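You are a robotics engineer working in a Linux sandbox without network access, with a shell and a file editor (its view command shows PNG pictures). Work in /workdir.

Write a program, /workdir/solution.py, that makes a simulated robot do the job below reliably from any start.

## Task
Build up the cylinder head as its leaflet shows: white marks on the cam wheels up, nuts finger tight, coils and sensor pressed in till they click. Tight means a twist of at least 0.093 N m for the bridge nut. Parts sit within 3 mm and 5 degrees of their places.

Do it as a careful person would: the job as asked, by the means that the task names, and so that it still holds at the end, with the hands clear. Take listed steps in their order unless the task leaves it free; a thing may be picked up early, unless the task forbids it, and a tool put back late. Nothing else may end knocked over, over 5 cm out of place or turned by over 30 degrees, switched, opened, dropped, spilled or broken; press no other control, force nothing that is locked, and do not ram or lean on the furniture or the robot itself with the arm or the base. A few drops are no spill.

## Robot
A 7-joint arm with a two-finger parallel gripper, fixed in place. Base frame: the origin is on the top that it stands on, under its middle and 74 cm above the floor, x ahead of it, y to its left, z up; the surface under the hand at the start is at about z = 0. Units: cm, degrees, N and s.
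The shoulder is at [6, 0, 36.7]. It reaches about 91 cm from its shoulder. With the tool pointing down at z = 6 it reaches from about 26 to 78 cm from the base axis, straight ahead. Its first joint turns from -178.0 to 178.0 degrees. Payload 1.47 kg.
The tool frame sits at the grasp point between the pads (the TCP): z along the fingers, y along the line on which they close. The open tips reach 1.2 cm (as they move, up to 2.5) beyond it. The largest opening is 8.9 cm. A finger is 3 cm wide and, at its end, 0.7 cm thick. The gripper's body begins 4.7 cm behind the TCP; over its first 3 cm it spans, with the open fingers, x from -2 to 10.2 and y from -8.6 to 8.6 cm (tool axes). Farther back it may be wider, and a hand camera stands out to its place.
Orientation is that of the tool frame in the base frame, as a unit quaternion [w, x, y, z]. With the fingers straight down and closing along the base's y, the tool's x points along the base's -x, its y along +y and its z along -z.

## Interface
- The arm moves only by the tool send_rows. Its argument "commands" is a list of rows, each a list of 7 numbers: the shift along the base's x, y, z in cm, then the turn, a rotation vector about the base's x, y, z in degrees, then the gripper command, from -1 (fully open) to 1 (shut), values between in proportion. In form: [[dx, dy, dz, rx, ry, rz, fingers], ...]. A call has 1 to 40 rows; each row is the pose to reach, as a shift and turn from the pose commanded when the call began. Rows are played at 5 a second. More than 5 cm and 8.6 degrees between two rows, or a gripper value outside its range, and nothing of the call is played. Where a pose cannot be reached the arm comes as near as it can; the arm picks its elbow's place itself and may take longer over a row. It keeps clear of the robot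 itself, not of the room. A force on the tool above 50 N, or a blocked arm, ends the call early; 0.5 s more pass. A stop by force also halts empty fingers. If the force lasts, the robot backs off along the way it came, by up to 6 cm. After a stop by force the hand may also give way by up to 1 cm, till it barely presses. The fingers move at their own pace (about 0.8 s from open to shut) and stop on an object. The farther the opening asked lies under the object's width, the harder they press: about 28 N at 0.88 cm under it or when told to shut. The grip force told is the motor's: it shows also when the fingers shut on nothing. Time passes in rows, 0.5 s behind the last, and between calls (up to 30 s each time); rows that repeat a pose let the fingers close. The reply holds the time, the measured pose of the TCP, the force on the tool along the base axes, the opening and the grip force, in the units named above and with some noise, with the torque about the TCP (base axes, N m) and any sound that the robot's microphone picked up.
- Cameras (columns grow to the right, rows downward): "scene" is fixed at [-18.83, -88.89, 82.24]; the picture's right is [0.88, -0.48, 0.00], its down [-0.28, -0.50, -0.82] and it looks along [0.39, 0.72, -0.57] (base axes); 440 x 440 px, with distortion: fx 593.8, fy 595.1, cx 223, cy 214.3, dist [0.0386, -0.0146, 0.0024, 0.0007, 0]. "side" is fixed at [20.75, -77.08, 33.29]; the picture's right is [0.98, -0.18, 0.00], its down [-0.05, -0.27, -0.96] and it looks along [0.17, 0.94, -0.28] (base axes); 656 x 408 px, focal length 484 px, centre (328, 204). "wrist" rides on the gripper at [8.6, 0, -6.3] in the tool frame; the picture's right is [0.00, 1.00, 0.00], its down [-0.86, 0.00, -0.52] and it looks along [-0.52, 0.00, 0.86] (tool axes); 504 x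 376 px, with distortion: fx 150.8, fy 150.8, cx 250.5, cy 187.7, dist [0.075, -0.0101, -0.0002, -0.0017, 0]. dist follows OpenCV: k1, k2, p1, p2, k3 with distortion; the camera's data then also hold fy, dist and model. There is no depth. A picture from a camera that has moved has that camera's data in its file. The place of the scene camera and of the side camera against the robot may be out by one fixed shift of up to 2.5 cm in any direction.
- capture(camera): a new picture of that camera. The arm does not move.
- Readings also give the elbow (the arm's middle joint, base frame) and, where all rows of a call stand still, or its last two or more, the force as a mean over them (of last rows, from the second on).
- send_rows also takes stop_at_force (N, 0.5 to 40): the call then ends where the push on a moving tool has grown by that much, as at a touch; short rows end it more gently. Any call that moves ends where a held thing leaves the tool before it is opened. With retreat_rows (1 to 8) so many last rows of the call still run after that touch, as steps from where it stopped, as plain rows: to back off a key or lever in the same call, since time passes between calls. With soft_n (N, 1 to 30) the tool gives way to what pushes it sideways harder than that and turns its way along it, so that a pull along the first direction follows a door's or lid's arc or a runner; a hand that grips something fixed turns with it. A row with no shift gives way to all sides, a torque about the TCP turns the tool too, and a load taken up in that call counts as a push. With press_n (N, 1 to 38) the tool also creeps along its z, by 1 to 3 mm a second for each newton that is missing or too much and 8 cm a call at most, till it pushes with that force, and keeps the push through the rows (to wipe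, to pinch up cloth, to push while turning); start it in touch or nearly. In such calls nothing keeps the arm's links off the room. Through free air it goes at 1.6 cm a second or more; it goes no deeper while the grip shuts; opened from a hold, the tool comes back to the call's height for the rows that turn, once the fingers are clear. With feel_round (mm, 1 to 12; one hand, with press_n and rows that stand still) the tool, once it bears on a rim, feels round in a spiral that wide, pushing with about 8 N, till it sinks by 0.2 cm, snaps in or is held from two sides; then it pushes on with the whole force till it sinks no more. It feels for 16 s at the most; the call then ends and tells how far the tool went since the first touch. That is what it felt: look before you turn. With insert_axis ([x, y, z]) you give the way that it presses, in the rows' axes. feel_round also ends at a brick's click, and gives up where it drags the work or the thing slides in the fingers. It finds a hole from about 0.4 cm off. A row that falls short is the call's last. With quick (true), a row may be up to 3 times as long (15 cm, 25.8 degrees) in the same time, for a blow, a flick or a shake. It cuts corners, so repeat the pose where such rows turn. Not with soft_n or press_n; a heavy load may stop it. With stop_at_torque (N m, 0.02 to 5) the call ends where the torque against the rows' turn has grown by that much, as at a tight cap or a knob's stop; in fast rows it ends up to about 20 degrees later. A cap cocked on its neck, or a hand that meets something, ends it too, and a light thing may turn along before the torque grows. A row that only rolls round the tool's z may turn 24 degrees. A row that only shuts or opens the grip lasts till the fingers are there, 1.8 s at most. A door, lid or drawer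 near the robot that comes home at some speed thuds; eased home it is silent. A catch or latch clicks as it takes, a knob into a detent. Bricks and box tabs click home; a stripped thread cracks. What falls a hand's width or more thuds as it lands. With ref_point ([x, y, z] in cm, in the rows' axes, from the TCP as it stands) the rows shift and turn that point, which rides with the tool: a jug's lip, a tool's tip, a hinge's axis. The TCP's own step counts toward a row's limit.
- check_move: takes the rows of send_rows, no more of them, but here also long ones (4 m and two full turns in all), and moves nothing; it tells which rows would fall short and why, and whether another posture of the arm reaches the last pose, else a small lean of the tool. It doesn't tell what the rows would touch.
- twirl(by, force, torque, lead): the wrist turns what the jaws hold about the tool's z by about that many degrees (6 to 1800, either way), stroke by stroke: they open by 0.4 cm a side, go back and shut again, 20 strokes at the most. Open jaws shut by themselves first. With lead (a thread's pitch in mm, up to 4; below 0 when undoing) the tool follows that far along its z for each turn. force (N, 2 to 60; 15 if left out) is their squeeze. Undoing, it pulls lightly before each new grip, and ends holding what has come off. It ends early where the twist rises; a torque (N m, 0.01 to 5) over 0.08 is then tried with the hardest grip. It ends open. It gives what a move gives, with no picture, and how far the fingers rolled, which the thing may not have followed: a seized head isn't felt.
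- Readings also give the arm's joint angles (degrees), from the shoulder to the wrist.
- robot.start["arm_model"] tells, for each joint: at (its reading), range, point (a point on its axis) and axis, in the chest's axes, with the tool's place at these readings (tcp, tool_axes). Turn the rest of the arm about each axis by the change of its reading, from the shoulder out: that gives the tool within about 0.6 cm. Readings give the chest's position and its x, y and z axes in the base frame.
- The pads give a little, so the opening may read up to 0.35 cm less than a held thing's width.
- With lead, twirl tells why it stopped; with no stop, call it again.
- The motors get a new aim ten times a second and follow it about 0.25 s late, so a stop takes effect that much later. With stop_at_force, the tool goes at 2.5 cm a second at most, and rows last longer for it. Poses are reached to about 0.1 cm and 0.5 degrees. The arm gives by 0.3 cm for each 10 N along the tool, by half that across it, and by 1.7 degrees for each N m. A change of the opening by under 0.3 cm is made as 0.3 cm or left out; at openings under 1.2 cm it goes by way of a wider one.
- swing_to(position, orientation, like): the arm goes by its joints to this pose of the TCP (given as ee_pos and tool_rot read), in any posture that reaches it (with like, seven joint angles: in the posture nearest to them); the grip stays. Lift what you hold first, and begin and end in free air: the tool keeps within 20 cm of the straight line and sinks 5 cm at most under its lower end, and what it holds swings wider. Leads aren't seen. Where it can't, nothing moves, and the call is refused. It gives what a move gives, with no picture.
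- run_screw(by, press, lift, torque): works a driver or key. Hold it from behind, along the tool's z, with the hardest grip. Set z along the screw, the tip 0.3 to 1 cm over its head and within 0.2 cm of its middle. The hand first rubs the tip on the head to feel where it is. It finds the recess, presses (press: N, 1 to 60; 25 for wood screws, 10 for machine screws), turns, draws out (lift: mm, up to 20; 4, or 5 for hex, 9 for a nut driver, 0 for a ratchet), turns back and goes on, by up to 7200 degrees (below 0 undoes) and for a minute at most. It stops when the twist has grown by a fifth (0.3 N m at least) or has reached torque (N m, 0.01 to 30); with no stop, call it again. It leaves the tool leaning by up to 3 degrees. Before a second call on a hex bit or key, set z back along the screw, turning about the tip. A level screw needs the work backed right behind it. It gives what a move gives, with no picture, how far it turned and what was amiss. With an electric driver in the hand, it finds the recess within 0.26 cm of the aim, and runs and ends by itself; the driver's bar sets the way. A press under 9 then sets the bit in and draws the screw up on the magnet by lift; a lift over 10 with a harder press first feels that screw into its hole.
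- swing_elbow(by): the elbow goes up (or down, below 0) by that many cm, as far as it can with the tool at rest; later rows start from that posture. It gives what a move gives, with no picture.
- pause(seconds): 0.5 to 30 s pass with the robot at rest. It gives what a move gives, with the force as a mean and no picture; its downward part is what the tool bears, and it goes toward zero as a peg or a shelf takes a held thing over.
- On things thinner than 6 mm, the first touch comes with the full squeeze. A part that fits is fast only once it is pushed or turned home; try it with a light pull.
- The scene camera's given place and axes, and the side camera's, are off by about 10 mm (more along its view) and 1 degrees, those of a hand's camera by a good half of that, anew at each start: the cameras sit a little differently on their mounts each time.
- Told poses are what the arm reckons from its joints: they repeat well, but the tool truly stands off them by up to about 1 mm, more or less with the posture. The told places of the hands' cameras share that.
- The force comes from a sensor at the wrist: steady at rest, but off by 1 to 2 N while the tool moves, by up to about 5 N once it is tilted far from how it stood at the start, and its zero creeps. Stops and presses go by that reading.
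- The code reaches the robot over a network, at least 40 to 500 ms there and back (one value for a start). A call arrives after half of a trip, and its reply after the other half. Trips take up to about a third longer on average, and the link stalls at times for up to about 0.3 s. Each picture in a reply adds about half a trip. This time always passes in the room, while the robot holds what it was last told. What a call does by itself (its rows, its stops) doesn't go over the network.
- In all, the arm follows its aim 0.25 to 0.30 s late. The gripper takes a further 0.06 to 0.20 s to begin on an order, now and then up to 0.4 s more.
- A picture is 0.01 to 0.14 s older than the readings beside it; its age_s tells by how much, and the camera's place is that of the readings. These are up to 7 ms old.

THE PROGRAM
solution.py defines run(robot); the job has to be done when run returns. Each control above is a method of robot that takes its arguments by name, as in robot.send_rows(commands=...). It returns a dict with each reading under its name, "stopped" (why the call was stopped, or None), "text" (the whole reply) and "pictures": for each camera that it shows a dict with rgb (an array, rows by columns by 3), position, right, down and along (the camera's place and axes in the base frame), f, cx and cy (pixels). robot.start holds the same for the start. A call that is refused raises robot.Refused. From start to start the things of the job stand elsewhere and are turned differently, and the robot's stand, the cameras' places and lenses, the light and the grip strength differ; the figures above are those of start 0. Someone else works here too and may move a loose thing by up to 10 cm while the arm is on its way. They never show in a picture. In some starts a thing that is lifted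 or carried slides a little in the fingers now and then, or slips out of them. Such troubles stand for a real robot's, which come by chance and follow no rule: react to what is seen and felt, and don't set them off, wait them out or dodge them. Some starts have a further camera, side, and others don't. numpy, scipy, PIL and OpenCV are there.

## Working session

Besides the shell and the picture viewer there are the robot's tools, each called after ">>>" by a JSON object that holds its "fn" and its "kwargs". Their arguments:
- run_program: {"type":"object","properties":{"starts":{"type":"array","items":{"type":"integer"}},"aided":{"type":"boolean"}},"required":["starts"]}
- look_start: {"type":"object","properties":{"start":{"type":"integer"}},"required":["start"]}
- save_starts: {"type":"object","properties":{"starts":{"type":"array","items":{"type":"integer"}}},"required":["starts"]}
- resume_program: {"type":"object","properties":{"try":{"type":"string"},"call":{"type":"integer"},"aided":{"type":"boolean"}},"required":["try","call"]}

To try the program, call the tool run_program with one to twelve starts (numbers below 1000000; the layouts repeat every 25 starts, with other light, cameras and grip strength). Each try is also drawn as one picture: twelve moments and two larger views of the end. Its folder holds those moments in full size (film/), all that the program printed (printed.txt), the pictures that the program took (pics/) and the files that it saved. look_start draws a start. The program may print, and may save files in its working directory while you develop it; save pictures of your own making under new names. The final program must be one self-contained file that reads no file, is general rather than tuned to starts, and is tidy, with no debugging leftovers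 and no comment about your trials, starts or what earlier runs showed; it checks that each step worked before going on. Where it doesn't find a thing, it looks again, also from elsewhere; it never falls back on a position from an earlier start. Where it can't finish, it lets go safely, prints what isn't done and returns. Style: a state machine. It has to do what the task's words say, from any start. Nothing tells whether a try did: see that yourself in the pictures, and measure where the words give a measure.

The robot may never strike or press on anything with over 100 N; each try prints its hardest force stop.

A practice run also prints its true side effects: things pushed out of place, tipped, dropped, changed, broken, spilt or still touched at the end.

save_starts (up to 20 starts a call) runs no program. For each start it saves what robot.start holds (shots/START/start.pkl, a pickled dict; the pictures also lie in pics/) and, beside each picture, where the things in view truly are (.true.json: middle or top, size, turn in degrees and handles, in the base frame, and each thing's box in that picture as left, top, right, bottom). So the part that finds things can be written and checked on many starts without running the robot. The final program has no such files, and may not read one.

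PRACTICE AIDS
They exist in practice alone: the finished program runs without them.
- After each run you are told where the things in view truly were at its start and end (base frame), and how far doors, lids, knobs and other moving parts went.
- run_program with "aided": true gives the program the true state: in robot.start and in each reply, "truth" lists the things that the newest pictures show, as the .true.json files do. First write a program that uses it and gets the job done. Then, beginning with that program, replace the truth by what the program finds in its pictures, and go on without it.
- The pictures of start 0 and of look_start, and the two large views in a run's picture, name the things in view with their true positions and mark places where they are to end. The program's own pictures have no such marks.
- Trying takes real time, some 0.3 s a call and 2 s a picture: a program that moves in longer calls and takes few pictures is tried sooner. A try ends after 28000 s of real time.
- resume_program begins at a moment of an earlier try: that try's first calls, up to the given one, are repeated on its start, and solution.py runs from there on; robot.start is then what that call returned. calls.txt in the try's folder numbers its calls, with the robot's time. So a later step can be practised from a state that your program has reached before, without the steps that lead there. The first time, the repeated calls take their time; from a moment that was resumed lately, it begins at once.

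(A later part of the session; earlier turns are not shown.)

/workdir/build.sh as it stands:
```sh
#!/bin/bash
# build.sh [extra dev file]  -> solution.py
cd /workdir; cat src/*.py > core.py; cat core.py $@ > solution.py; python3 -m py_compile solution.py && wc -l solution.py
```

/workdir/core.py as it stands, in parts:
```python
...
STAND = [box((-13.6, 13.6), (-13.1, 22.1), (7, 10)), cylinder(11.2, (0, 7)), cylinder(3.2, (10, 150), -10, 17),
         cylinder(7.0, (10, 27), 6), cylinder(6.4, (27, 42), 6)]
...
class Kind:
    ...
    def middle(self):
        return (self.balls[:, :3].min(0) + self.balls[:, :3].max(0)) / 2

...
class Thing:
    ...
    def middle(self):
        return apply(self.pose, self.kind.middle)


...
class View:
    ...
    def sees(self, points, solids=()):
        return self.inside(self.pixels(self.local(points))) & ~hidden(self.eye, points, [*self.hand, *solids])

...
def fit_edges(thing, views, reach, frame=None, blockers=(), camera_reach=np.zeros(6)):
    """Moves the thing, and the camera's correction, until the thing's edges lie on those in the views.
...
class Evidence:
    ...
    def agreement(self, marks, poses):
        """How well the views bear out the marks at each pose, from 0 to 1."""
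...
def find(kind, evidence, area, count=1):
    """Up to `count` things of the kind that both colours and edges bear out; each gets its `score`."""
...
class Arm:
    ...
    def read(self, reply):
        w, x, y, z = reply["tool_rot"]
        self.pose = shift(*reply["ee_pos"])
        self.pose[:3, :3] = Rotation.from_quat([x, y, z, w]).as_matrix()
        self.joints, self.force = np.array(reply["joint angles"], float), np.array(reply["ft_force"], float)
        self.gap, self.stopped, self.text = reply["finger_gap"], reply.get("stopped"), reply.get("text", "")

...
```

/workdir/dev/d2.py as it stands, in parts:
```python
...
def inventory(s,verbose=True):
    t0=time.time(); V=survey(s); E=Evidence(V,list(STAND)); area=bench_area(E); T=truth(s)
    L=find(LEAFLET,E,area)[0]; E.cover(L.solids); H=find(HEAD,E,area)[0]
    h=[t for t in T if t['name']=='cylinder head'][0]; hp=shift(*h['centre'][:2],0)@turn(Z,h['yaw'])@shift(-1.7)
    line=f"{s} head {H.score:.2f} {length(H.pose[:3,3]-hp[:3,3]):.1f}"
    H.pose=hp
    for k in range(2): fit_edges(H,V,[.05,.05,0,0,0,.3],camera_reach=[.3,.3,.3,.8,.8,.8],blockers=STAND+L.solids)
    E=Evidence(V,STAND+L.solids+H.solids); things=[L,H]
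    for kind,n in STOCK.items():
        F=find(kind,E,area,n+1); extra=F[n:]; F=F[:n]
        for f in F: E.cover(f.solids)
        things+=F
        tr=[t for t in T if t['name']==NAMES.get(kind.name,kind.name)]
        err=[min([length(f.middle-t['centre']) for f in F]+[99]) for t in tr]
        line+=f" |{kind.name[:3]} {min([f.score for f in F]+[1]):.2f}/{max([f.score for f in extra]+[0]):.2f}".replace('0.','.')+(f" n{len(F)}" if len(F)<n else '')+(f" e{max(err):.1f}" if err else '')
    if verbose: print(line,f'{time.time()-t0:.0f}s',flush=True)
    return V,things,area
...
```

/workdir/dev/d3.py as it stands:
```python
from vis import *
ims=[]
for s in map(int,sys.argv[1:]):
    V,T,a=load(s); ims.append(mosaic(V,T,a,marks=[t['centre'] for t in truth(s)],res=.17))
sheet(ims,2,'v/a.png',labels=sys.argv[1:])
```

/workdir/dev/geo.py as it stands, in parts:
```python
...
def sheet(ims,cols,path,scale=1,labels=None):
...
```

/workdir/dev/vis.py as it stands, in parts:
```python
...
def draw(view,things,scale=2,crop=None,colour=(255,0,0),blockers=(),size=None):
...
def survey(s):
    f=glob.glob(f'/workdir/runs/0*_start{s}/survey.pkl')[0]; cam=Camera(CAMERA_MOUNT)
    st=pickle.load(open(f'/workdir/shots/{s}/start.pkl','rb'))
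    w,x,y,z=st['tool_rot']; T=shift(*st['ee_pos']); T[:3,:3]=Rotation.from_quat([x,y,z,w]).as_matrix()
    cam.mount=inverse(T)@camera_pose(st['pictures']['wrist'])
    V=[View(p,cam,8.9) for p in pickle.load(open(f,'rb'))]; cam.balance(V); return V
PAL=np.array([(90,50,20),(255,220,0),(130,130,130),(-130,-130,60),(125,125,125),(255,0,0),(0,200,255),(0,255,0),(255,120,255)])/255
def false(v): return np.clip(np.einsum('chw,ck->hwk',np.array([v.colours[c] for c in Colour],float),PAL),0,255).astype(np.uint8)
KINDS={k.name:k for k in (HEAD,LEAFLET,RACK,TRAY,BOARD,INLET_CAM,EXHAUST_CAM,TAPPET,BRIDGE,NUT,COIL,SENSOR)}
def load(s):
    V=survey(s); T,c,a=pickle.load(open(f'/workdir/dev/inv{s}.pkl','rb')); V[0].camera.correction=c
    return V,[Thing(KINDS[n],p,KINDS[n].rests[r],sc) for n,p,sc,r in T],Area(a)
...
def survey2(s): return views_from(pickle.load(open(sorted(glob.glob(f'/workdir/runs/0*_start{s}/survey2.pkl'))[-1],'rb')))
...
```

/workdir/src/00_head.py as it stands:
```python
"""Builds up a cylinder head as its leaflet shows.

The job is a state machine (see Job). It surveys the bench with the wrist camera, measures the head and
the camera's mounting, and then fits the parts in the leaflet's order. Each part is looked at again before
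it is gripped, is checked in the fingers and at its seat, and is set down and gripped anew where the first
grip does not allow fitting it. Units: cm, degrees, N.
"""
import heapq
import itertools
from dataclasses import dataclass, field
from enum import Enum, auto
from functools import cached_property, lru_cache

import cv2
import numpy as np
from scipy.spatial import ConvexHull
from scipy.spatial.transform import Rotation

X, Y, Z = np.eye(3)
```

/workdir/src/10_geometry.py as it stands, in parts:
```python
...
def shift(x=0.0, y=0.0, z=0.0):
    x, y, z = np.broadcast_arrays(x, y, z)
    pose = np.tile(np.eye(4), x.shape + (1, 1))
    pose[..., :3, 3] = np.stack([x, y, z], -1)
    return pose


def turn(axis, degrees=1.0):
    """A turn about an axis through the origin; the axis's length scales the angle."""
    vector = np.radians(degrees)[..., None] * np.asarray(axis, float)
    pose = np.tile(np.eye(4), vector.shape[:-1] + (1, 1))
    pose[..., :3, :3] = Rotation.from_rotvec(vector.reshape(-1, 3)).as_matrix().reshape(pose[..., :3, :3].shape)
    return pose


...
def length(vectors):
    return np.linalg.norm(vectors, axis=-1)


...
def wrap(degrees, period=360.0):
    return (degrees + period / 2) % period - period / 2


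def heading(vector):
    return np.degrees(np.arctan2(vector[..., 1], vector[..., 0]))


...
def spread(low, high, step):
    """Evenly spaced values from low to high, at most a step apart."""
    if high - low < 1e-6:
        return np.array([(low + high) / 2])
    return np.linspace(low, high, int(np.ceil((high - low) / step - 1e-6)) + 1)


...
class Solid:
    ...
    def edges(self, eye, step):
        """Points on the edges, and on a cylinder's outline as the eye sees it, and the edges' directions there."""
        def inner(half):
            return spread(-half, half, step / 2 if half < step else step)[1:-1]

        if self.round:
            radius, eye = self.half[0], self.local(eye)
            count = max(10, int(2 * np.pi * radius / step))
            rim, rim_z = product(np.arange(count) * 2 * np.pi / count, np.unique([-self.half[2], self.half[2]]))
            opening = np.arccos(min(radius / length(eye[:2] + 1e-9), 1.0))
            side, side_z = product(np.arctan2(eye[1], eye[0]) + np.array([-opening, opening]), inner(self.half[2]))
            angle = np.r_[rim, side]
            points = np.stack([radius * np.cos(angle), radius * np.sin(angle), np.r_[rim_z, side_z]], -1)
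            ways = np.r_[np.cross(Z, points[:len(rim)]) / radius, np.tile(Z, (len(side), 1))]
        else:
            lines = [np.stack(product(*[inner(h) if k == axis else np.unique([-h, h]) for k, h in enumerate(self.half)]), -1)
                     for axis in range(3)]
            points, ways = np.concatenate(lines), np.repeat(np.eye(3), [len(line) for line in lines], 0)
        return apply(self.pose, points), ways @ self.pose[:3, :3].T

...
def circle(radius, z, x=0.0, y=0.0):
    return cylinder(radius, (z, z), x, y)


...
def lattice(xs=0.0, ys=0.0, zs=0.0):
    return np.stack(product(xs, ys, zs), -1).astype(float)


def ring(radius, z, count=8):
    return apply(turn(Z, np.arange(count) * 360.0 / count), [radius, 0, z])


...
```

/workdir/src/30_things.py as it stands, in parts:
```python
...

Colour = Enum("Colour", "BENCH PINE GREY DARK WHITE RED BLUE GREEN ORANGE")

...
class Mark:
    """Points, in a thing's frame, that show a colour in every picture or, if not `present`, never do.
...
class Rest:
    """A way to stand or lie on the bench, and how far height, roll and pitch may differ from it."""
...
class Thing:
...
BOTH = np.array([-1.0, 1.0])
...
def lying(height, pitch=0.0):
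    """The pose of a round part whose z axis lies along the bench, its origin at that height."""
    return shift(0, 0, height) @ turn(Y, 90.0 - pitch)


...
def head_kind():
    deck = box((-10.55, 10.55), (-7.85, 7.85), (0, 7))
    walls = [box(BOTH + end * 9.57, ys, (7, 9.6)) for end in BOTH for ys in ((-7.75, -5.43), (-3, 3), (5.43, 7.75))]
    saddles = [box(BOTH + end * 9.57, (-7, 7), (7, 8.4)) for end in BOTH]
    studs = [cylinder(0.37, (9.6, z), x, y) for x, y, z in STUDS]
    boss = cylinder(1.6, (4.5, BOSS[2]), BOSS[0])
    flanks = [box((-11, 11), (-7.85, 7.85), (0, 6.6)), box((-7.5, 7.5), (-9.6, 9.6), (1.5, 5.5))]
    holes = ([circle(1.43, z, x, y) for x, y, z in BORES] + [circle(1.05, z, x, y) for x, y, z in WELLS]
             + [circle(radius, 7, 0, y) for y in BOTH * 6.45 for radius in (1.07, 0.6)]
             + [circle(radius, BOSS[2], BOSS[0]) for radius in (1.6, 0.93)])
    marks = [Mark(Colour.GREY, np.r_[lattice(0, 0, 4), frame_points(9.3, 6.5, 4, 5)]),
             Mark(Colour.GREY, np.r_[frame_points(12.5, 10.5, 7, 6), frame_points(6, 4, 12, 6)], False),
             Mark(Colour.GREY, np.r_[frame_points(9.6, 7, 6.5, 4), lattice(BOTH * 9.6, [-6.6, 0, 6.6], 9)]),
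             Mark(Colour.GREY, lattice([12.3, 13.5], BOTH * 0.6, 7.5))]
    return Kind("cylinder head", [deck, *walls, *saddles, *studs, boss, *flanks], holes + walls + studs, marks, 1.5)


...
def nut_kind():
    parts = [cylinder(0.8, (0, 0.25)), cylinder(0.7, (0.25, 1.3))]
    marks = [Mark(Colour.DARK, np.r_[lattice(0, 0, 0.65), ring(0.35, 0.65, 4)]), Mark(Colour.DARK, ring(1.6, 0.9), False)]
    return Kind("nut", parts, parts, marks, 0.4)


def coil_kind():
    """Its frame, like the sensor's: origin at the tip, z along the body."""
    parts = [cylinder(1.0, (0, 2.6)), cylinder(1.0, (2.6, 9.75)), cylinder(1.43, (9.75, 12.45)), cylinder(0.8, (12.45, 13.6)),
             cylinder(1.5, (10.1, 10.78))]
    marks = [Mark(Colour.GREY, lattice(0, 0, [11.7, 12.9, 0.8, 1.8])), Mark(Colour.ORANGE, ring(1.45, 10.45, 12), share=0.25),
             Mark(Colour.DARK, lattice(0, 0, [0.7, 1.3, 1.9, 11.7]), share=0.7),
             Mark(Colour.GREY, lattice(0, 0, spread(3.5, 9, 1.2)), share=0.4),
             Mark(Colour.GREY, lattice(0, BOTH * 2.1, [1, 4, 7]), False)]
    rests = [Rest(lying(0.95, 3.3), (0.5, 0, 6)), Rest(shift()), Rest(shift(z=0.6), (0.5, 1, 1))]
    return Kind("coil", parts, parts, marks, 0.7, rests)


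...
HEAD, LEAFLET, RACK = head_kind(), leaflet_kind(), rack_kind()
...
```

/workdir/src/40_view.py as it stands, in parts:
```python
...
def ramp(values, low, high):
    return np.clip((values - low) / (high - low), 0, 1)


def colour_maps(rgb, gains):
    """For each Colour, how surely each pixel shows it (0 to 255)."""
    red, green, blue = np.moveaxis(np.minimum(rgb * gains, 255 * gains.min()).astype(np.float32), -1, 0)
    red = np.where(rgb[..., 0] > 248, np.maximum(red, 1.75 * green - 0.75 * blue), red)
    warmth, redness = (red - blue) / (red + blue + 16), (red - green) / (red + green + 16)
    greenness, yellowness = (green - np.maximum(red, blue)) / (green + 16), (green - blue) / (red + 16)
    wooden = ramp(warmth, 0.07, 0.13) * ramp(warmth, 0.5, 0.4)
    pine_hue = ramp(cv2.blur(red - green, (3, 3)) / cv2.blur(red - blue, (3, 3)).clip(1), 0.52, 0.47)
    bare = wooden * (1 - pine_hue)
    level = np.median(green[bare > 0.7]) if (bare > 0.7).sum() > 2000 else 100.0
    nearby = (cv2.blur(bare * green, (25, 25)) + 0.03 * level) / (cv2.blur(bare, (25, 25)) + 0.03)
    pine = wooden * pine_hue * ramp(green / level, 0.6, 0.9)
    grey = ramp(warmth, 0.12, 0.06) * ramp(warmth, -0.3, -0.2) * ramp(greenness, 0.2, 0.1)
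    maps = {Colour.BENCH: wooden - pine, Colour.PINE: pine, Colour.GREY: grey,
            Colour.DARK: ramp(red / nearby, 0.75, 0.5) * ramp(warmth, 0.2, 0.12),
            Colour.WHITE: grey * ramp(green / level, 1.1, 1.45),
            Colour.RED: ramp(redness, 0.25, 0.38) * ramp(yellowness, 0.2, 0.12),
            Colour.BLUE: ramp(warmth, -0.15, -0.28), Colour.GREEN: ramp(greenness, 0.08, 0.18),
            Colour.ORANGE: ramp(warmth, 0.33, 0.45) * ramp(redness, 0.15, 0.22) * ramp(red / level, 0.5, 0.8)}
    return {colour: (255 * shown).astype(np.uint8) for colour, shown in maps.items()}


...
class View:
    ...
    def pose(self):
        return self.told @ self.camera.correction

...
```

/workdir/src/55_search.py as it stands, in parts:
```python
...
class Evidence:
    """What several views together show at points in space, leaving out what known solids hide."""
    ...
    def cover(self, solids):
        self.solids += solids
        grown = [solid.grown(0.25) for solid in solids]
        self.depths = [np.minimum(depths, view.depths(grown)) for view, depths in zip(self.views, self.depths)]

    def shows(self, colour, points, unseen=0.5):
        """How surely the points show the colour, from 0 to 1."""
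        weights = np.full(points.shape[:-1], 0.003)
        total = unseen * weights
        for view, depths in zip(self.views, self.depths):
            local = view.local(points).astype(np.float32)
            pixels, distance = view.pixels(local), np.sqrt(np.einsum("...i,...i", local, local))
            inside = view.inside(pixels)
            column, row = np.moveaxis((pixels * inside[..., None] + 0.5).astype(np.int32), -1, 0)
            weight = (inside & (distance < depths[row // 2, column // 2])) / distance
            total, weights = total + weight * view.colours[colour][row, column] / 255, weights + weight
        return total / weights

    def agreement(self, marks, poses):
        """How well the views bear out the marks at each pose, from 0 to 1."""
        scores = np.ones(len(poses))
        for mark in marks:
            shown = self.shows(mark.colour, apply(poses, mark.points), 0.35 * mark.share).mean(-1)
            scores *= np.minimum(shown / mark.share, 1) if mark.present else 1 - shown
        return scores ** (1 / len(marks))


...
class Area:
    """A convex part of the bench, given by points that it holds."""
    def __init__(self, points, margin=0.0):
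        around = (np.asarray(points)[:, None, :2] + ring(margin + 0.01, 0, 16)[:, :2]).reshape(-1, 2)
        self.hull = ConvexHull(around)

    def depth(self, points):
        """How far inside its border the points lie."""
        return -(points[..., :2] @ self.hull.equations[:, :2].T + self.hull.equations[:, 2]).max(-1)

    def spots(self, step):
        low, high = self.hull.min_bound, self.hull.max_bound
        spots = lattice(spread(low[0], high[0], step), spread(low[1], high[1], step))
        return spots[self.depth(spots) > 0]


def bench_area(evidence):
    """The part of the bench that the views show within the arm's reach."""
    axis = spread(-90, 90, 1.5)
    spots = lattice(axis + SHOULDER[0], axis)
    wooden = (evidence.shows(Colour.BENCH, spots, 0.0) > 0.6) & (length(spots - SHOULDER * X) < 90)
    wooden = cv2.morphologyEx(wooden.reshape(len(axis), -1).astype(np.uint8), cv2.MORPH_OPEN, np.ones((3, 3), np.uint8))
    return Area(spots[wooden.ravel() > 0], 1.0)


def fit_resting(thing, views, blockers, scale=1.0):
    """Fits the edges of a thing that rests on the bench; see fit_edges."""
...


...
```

View /workdir/v/a.png

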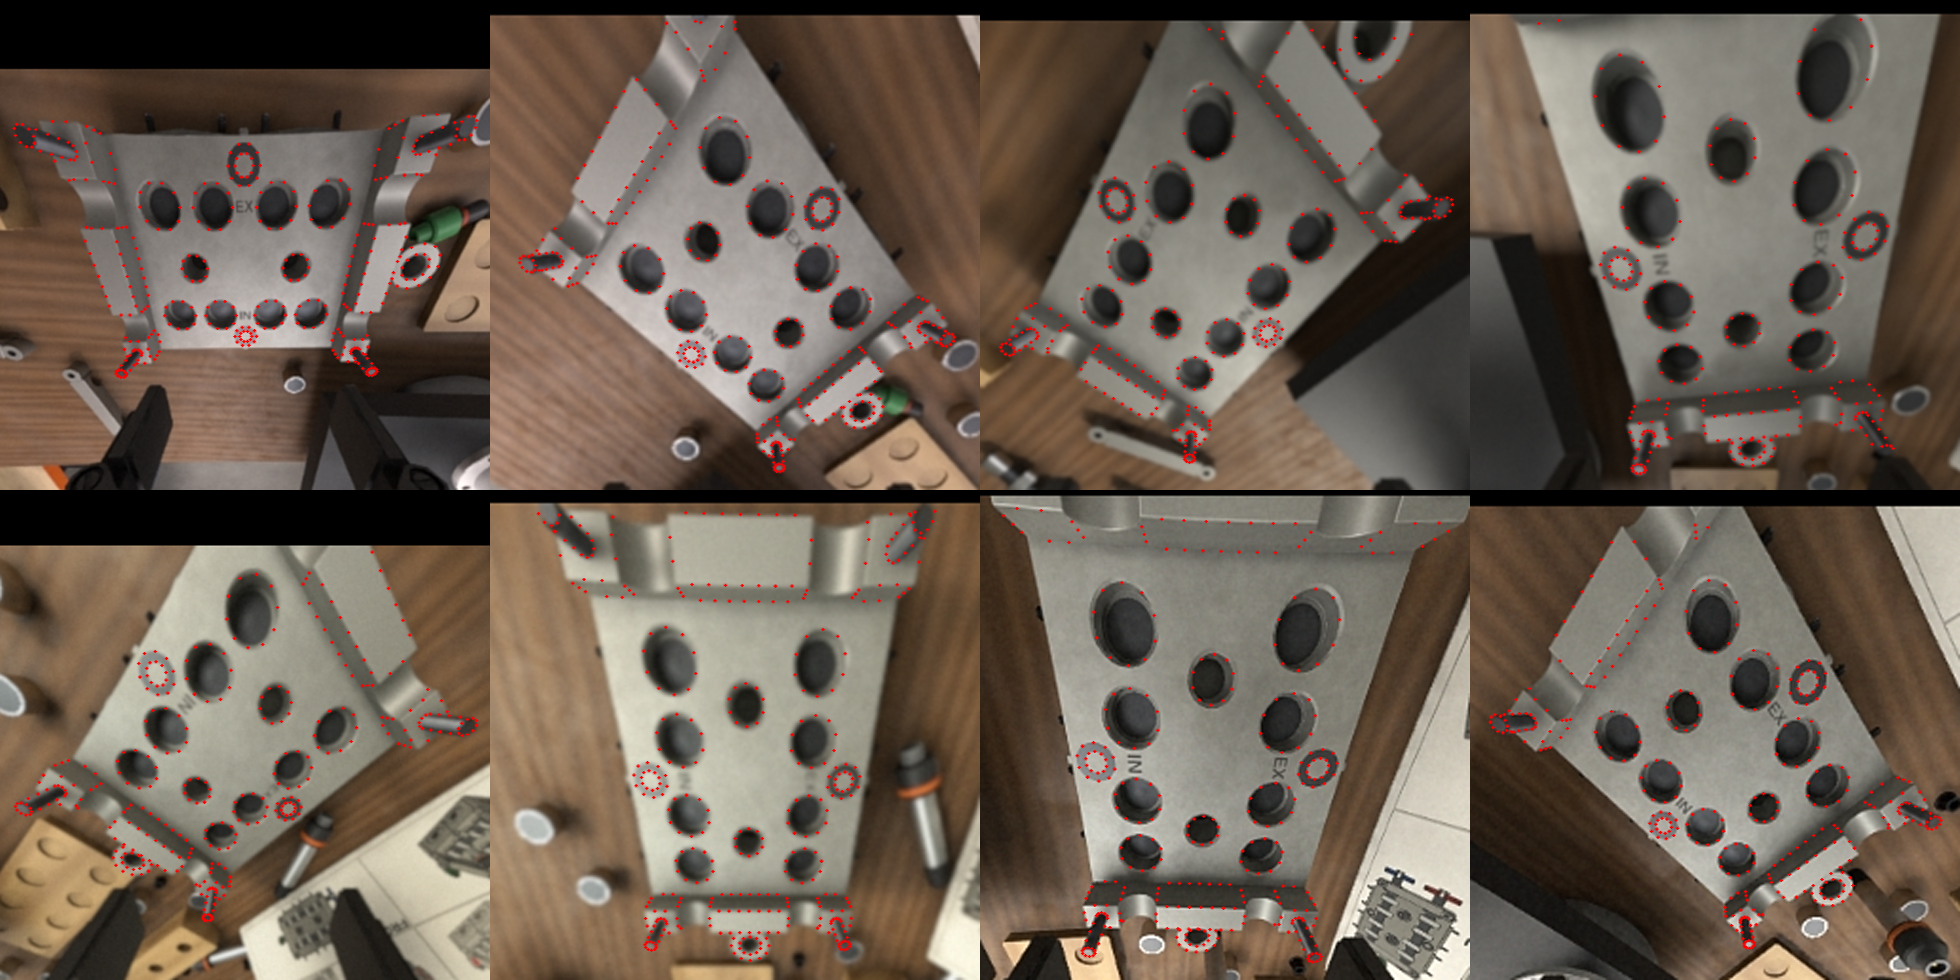

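```bash
cd /workdir && export OMP_NUM_THREADS=1
python3 - <<'E'
s=open('/workdir/src/10_geometry.py').read()
s=s.replace("count = max(10, int(2 * np.pi * radius / step))","count = max(16, int(2 * np.pi * radius / step))")
open('/workdir/src/10_geometry.py','w').write(s)
s=open('/workdir/src/40_view.py').read()
s=s.replace('''            Colour.WHITE:''','''            Colour.DULL: grey * ramp(green / nearby, 1.15, 0.8),
            Colour.WHITE:''')
s=s.replace("Colour.ORANGE: ramp(warmth, 0.33, 0.45) * ramp(redness, 0.15, 0.22) * ramp(red / level, 0.5, 0.8)","Colour.ORANGE: ramp(warmth, 0.26, 0.36) * ramp(redness, 0.13, 0.18) * ramp(red / nearby, 0.6, 0.9)")
open('/workdir/src/40_view.py','w').write(s)
s=open('/workdir/src/30_things.py').read()
s=s.replace("GREY DARK WHITE","GREY DULL DARK WHITE")
a=s.index('    marks = [Mark(Colour.GREY, lattice(0, 0, [11.7'); b=s.index('    rests = [Rest(lying(0.95')
s=s[:a]+'''    marks = [Mark(Colour.DULL, lattice(0, 0, [11.7, 0.7, 1.3, 1.9]), share=0.8),
             Mark(Colour.ORANGE, ring(1.45, 10.45, 12), share=0.25),
             Mark(Colour.GREY, lattice(0, 0, [*spread(3.5, 9, 1.2), 11.7, 12.9]), share=0.55),
             Mark(Colour.GREY, lattice(0, BOTH * 2.1, [1, 4, 7]), False)]
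'''+s[b:]
s=s.replace('''    holes = ([circle(1.43''','''    holes = ([circle(1.43''')
open('/workdir/src/30_things.py','w').write(s)
s=open('/workdir/src/55_search.py').read()
s=s.replace("0.35 * mark.share).mean(-1)","0.25 * mark.share).mean(-1)")
s=s.replace("    return Area(spots[wooden.ravel() > 0], 1.0)","    return Area(spots[wooden.ravel() > 0], -1.0)")
s=s.replace('''        around = (np.asarray(points)[:, None, :2] + ring(margin + 0.01, 0, 16)[:, :2]).reshape(-1, 2)
        self.hull = ConvexHull(around)
''','''        around = (np.asarray(points)[:, None, :2] + ring(max(margin, 0.01), 0, 16)[:, :2]).reshape(-1, 2)
        self.hull, self.inset = ConvexHull(around), max(-margin, 0.0)
''').replace("self.hull.equations[:, 2]).max(-1)","self.hull.equations[:, 2]).max(-1) - self.inset")
s+='''

def calibrate(head, views, blockers):
    """Fits the head and the camera's correction together, and tells what share of the head's edges is found."""
    camera, rough, results = views[0].camera, head.pose, []
    for depth in (0.0, -1.4, 1.4):
        head.pose, camera.correction = rough, shift(z=depth)
        for scale in (1.0, 0.5):
            edges = fit_edges(head, views, scale * np.array([1.2, 1.2, 0, 0, 0, 3]), None, blockers,
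                              scale * np.array([0.8, 0.8, 0.9, 1.4, 1.4, 1.4]))
        results.append((edges or 0.0, head.pose, camera.correction))
    _, head.pose, camera.correction = max(results, key=lambda result: result[0])
    boss = replace(HEAD, outlines=HEAD.outlines[-2:])
    head.pose = max((head.pose, head.pose @ turn(Z, 180.0)),
                    key=lambda pose: fit_edges(Thing(boss, pose), views, np.zeros(6), None, blockers) or 0.0)
    return fit_edges(head, views, [0.3, 0.3, 0, 0, 0, 0.6], None, blockers, [0.2, 0.2, 0.2, 0.4, 0.4, 0.4]) or 0.0
'''
open('/workdir/src/55_search.py','w').write(s)
s=open('/workdir/src/30_things.py').read()
s=s.replace("holes + walls + studs, marks","walls + studs + holes, marks")
open('/workdir/src/30_things.py','w').write(s)
s=open('/workdir/src/00_head.py').read()
s=s.replace("import dataclass, field","import dataclass, field, replace")
open('/workdir/src/00_head.py','w').write(s)
s=open('/workdir/dev/vis.py').read()
s=s.replace("(130,130,130),(-130,-130,60)","(130,130,130),(-50,-50,0),(-80,-80,60)")
open('/workdir/dev/vis.py','w').write(s)
s=open('/workdir/dev/d2.py').read()
s=s.replace("V=survey(s); E=Evidence(V,list(STAND))","two=bool(glob.glob(f'/workdir/runs/0*_start{s}/survey2.pkl')); V=survey2(s) if two else survey(s); E=Evidence(V[:8],list(STAND))")
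s=s.replace('''    H.pose=hp
    for k in range(2): fit_edges(H,V,[.05,.05,0,0,0,.3],camera_reach=[.3,.3,.3,.8,.8,.8],blockers=STAND+L.solids)
    E=Evidence(V,STAND+L.solids+H.solids); things=[L,H]''','''    q=calibrate(H,V[:16],STAND+L.solids); line+=f" {q:.2f} {length(H.pose[:3,3]-hp[:3,3]):.2f} {wrap(heading(H.pose[:3,0])-h['yaw']):.1f}"
    fit_resting(L,V,STAND+H.solids)
    E=Evidence(V,STAND+L.solids+H.solids); things=[L,H]; area=bench_area(E)''')
s=s.replace("for f in F: E.cover(f.solids)","E.cover([x for f in F for x in f.solids])")
open('/workdir/dev/d2.py','w').write(s)
s=open('/workdir/dev/vis.py').read()
s=s.replace("    V=survey(s); T,c,a","    V=survey2(s) if glob.glob(f'/workdir/runs/0*_start{s}/survey2.pkl') else survey(s); T,c,a")
open('/workdir/dev/vis.py','w').write(s)
E
./build.sh; (python3 dev/d2.py 24 10 26 27 > /tmp/a.txt 2>&1 & python3 dev/d2.py 32 37 14 > /tmp/b.txt 2>&1; wait); cat /tmp/a.txt /tmp/b.txt
```

```text
1221 solution.py
24 head 0.57 0.3 0.72 0.04 -0.3 |tap .88/.00 |coi .80/.00 |cam .77/.00 |inl .68/.00 e0.1 |exh .70/.00 e0.1 |sen .70/.00 |coi .69/.00 |bri .79/.47 e0.2 |tap .82/.45 e0.2 |nut .62/.50 e0.3 28s
10 head 0.56 0.6 0.59 0.12 0.1 |tap .80/.00 |coi .76/.00 |cam .64/.00 |inl .64/.00 e0.1 |exh 1.00/.00 n0 e99.0 |sen .66/.00 |coi .64/.24 |bri .73/.00 e0.2 |tap .64/.44 e0.5 |nut .45/.44 e0.3 25s
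26 head 0.53 0.9 0.76 0.02 -0.3 |tap .87/.00 |coi .82/.00 |cam .55/.00 |inl .75/.00 e0.1 |exh .74/.00 e0.2 |sen .63/.00 |coi .70/.00 |bri .82/.00 e0.1 |tap .87/.40 e0.2 |nut .65/.50 e0.3 29s
27 head 0.55 0.3 0.63 0.06 -0.0 |tap .78/.00 |coi .73/.00 |cam .57/.00 |inl .65/.00 e0.2 |exh .66/.00 e0.2 |sen .65/.18 |coi .60/.30 |bri .71/.28 e0.1 |tap .57/.42 e0.4 |nut .59/.39 e0.3 28s
32 head 0.53 1.1 0.62 0.18 0.2 |tap .74/.00 |coi .73/.44 |cam .61/.00 |inl .58/.00 e0.3 |exh .62/.00 e0.2 |sen .59/.00 |coi .68/.30 |bri .73/.43 e0.2 |tap .59/.40 e0.4 |nut .48/.48 e0.3 29s
37 head 0.57 0.7 0.74 0.05 0.0 |tap .81/.00 |coi .83/.00 |cam .64/.00 |inl .71/.00 e0.1 |exh .71/.00 e0.1 |sen .69/.00 |coi .78/.18 |bri .79/.00 e0.1 |tap .83/.47 e0.2 |nut .67/.45 e0.3 28s
14 head 0.53 0.3 0.72 0.06 -0.1 |tap .86/.00 |coi .77/.50 |cam .65/.00 |inl .71/.00 e0.2 |exh .68/.00 e0.2 |sen .66/.00 |coi .80/.00 n1 |bri .81/.00 e0.2 |tap .82/.47 e0.3 |nut .69/.39 e0.3 30s
```

```bash
cd /workdir && export OMP_NUM_THREADS=1; cat > dev/d5.py <<'E'
from vis import *
ims=[]
def crops(V,t,E,n=3):
    vs=sorted(V,key=lambda v:length(v.eye-t.middle)+100*(1-v.sees(t.middle[None],E.solids).mean()))[:n]; col=[]
    for v in vs:
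        im=draw(v,[t],crop=6,size=110,colour=(0,255,255)); rgb=v.rgb; v.rgb=false(v); col.append(np.hstack([im,draw(v,[t],crop=6,size=110,colour=(0,255,255))])); v.rgb=rgb
    return np.vstack(col)
kind=KINDS[sys.argv[1]]; n=int(sys.argv[2])
for s in map(int,sys.argv[3:]):
    V,T,a=load(s); E=Evidence(V,STAND+[x for t in T if t.kind is not kind for x in t.solids]); a.inset=1
    for t in find(kind,E,a,n):
        print(s,round(t.score,2),t.middle.round(1),kind.rests.index(t.rest),[round(float(E.agreement([m],t.pose[None])[0]),2) for m in kind.marks],np.round(t.debug,2))
        ims.append(crops(V,t,E))
sheet(ims,n if n>4 else 2*n,'v/a.png')
E
python3 dev/d5.py nut 6 10 32 27
```

```text
10 0.63 [37.4 -3.   0.4] 0 [0.57, 1.0] [0.82 0.67]
10 0.58 [ 35.3 -28.2   0.4] 0 [0.5, 0.99] [0.73 0.66]
10 0.55 [ 38.5 -23.8   0.4] 0 [0.48, 1.0] [0.75 0.6 ]
10 0.48 [ 54.2 -11.3   0.4] 0 [0.74, 0.79] [0.84 0.25]
10 0.47 [ 49.4 -22.3   0.4] 0 [0.32, 1.0] [0.59 0.66]
10 0.45 [ 55.1 -10.8   0.4] 0 [0.75, 0.76] [0.84 0.19]
32 0.68 [40.9  0.5  0.4] 0 [0.77, 0.99] [0.9  0.56]
32 0.67 [ 48.4 -15.5   0.4] 0 [0.79, 0.99] [0.9  0.51]
32 0.65 [ 39.6 -25.9   0.4] 0 [0.58, 1.0] [0.8  0.72]
32 0.65 [ 34.  -28.3   0.4] 0 [0.6, 0.99] [0.79 0.68]
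32 0.52 [ 3.  54.6  0.4] 0 [0.71, 0.85] [0.85 0.33]
32 0.5 [23.7 54.4  0.4] 0 [0.58, 0.84] [0.75 0.43]
27 0.69 [55.9  2.7  0.4] 0 [0.64, 1.0] [0.85 0.72]
27 0.65 [51.4 -2.6  0.4] 0 [0.62, 1.0] [0.83 0.65]
27 0.59 [ 57.5 -38.7   0.4] 0 [0.51, 0.97] [0.75 0.68]
27 0.57 [ 83.9 -12.2   0.4] 0 [0.46, 0.98] [0.73 0.71]
27 0.44 [35.6 33.6  0.4] 0 [0.63, 0.73] [0.83 0.31]
27 0.43 [40.4 31.3  0.4] 0 [0.91, 0.68] [0.79 0.09]
```

View /workdir/v/a.png

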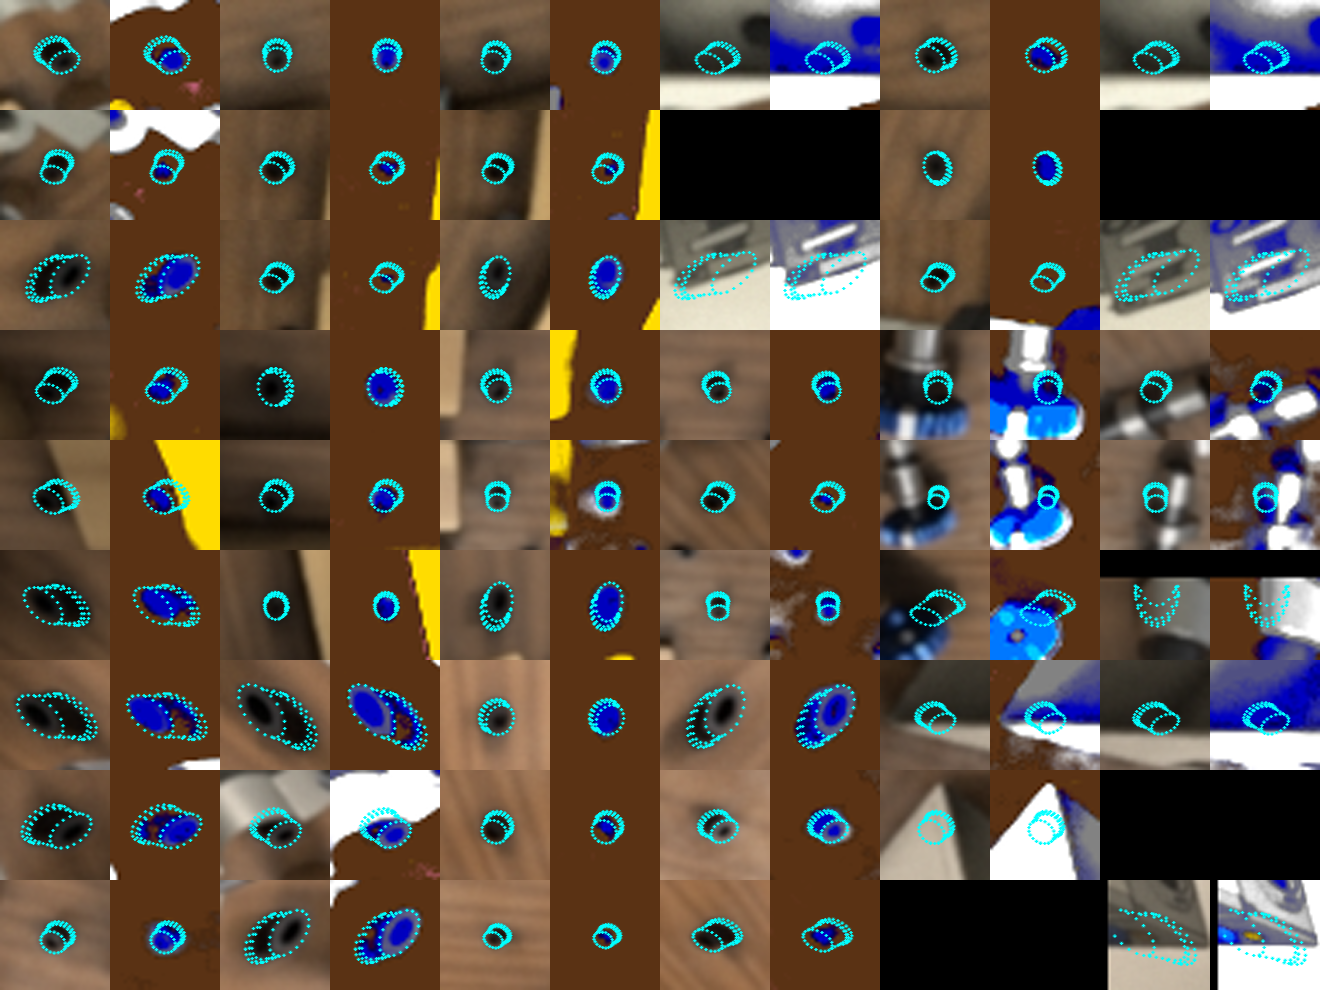

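```bash
cd /workdir && export OMP_NUM_THREADS=1; python3 - <<'E'
s=open('/workdir/src/40_view.py').read()
s=s.replace("Colour.DARK: ramp(red / nearby, 0.75, 0.5) * ramp(warmth, 0.2, 0.12),","Colour.DARK: ramp(red / nearby, 0.85, 0.55),")
s=s.replace("    nearby = (cv2.blur(bare * green, (25, 25)) + 0.03 * level) / (cv2.blur(bare, (25, 25)) + 0.03)","    nearby = (cv2.blur(bare * green, (31, 31)) + 0.03 * level) / (cv2.blur(bare, (31, 31)) + 0.03)")
open('/workdir/src/40_view.py','w').write(s)
s=open('/workdir/src/30_things.py').read()
s=s.replace("Mark(Colour.DARK, ring(1.6, 0.9), False)]","Mark(Colour.DARK, ring(1.6, 0.9), False),\n             Mark(Colour.GREY, ring(1.8, 0.9), False)]")
s=s.replace("Rest(shift(z=0.6), (0.5, 1, 1))","Rest(shift(z=1.0), (0.6, 1, 1))")
open('/workdir/src/30_things.py','w').write(s)
s=open('/workdir/src/55_search.py').read()
s=s.replace("weights = np.full(points.shape[:-1], 0.003)","weights = np.full(points.shape[:-1], 6e-5)").replace("depths[row // 2, column // 2])) / distance","depths[row // 2, column // 2])) / distance ** 2")
s=s.replace("axis = spread(-90, 90, 1.5)","axis = spread(-100, 100, 1.5)").replace("SHOULDER * X) < 90)","SHOULDER * X) < 100)")
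open('/workdir/src/55_search.py','w').write(s)
E
./build.sh; python3 dev/d5.py nut 6 10 32 27 | cut -c1-70 ; python3 dev/d5.py coil 3 14 27;  python3 dev/d5.py tappet 9 32 27 10| cut -c1-70 | awk 'NR%9>6||NR%9==0'; python3 dev/d3.py 14 27
```

```text
1222 solution.py
10 0.81 [ 35.3 -28.2   0.4] 0 [0.97, 0.97, 1.0] [0.98 0.66]
10 0.81 [37.4 -3.   0.4] 0 [0.94, 0.99, 1.0] [0.98 0.67]
10 0.78 [ 49.4 -22.3   0.4] 0 [0.87, 0.99, 0.97] [0.96 0.66]
10 0.76 [ 38.5 -23.8   0.4] 0 [0.92, 0.96, 0.98] [0.96 0.59]
10 0.57 [52.2 49.4  0.4] 0 [0.82, 0.82, 0.93] [0.87 0.33]
10 0.54 [57.6 58.1  0.4] 0 [0.81, 0.7, 0.9] [0.86 0.36]
32 0.85 [ 39.6 -25.9   0.4] 0 [0.98, 0.99, 0.98] [0.99 0.72]
32 0.82 [ 34.  -28.3   0.4] 0 [0.97, 0.98, 0.99] [0.98 0.68]
32 0.76 [40.9  0.5  0.4] 0 [0.98, 0.96, 0.97] [0.97 0.57]
32 0.74 [ 48.4 -15.5   0.4] 0 [0.99, 0.93, 1.0] [0.97 0.53]
32 0.59 [23.4 52.1  0.4] 0 [0.95, 0.8, 0.8] [0.88 0.4 ]
32 0.55 [27.2 52.7  0.4] 0 [0.66, 0.91, 0.89] [0.86 0.35]
27 0.84 [55.9  2.7  0.4] 0 [0.97, 0.99, 0.98] [0.99 0.72]
27 0.82 [ 83.9 -12.2   0.4] 0 [0.91, 0.95, 0.99] [0.96 0.72]
27 0.79 [51.4 -2.6  0.4] 0 [0.9, 0.99, 0.96] [0.97 0.66]
27 0.78 [ 57.5 -38.7   0.4] 0 [0.96, 0.94, 0.87] [0.93 0.69]
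27 0.58 [14.7 28.5  0.4] 0 [0.96, 0.74, 0.86] [0.86 0.36]
27 0.55 [-2.2 39.8  0.4] 0 [0.77, 0.89, 0.89] [0.93 0.29]
14 0.82 [ 43.1 -23.5   1.3] 0 [0.98, 1.0, 1.0, 0.98] [1.   0.66]
27 0.73 [45.2 13.9  1.4] 0 [0.84, 1.0, 1.0, 0.9] [0.98 0.57]
27 0.64 [ 64.1 -13.6   1.4] 0 [0.6, 1.0, 1.0, 0.83] [0.95 0.52]
27 0.31 [-32.3  20.6   7. ] 1 [0.24, 0.53, 1.0, 0.55] [0.54 0.2 ]
32 0.68 [21.4 -9.8  2.3] 1 [0.97, 0.87] [0.94 0.48]
32 0.64 [57.1 -4.3  1.3] 0 [0.99, 0.72] [0.85 0.51]
32 0.41 [ -2.8 -11.9   2.3] 1 [0.87, 0.6] [0.78 0.14]
27 0.68 [ 69.1 -20.3   1.3] 0 [0.98, 0.88] [0.94 0.47]
27 0.61 [58.2 -9.5  1.3] 0 [0.99, 0.63] [0.83 0.54]
27 0.43 [15.2  8.2  2.3] 1 [0.77, 0.68] [0.76 0.18]
10 0.67 [ 28.1 -13.7   1.3] 0 [0.98, 0.89] [0.97 0.42]
10 0.66 [ 10.5 -20.5   1.3] 0 [0.99, 0.94] [0.97 0.36]
10 0.44 [  0.9 -12.4   2.3] 1 [0.91, 0.67] [0.79 0.13]
```

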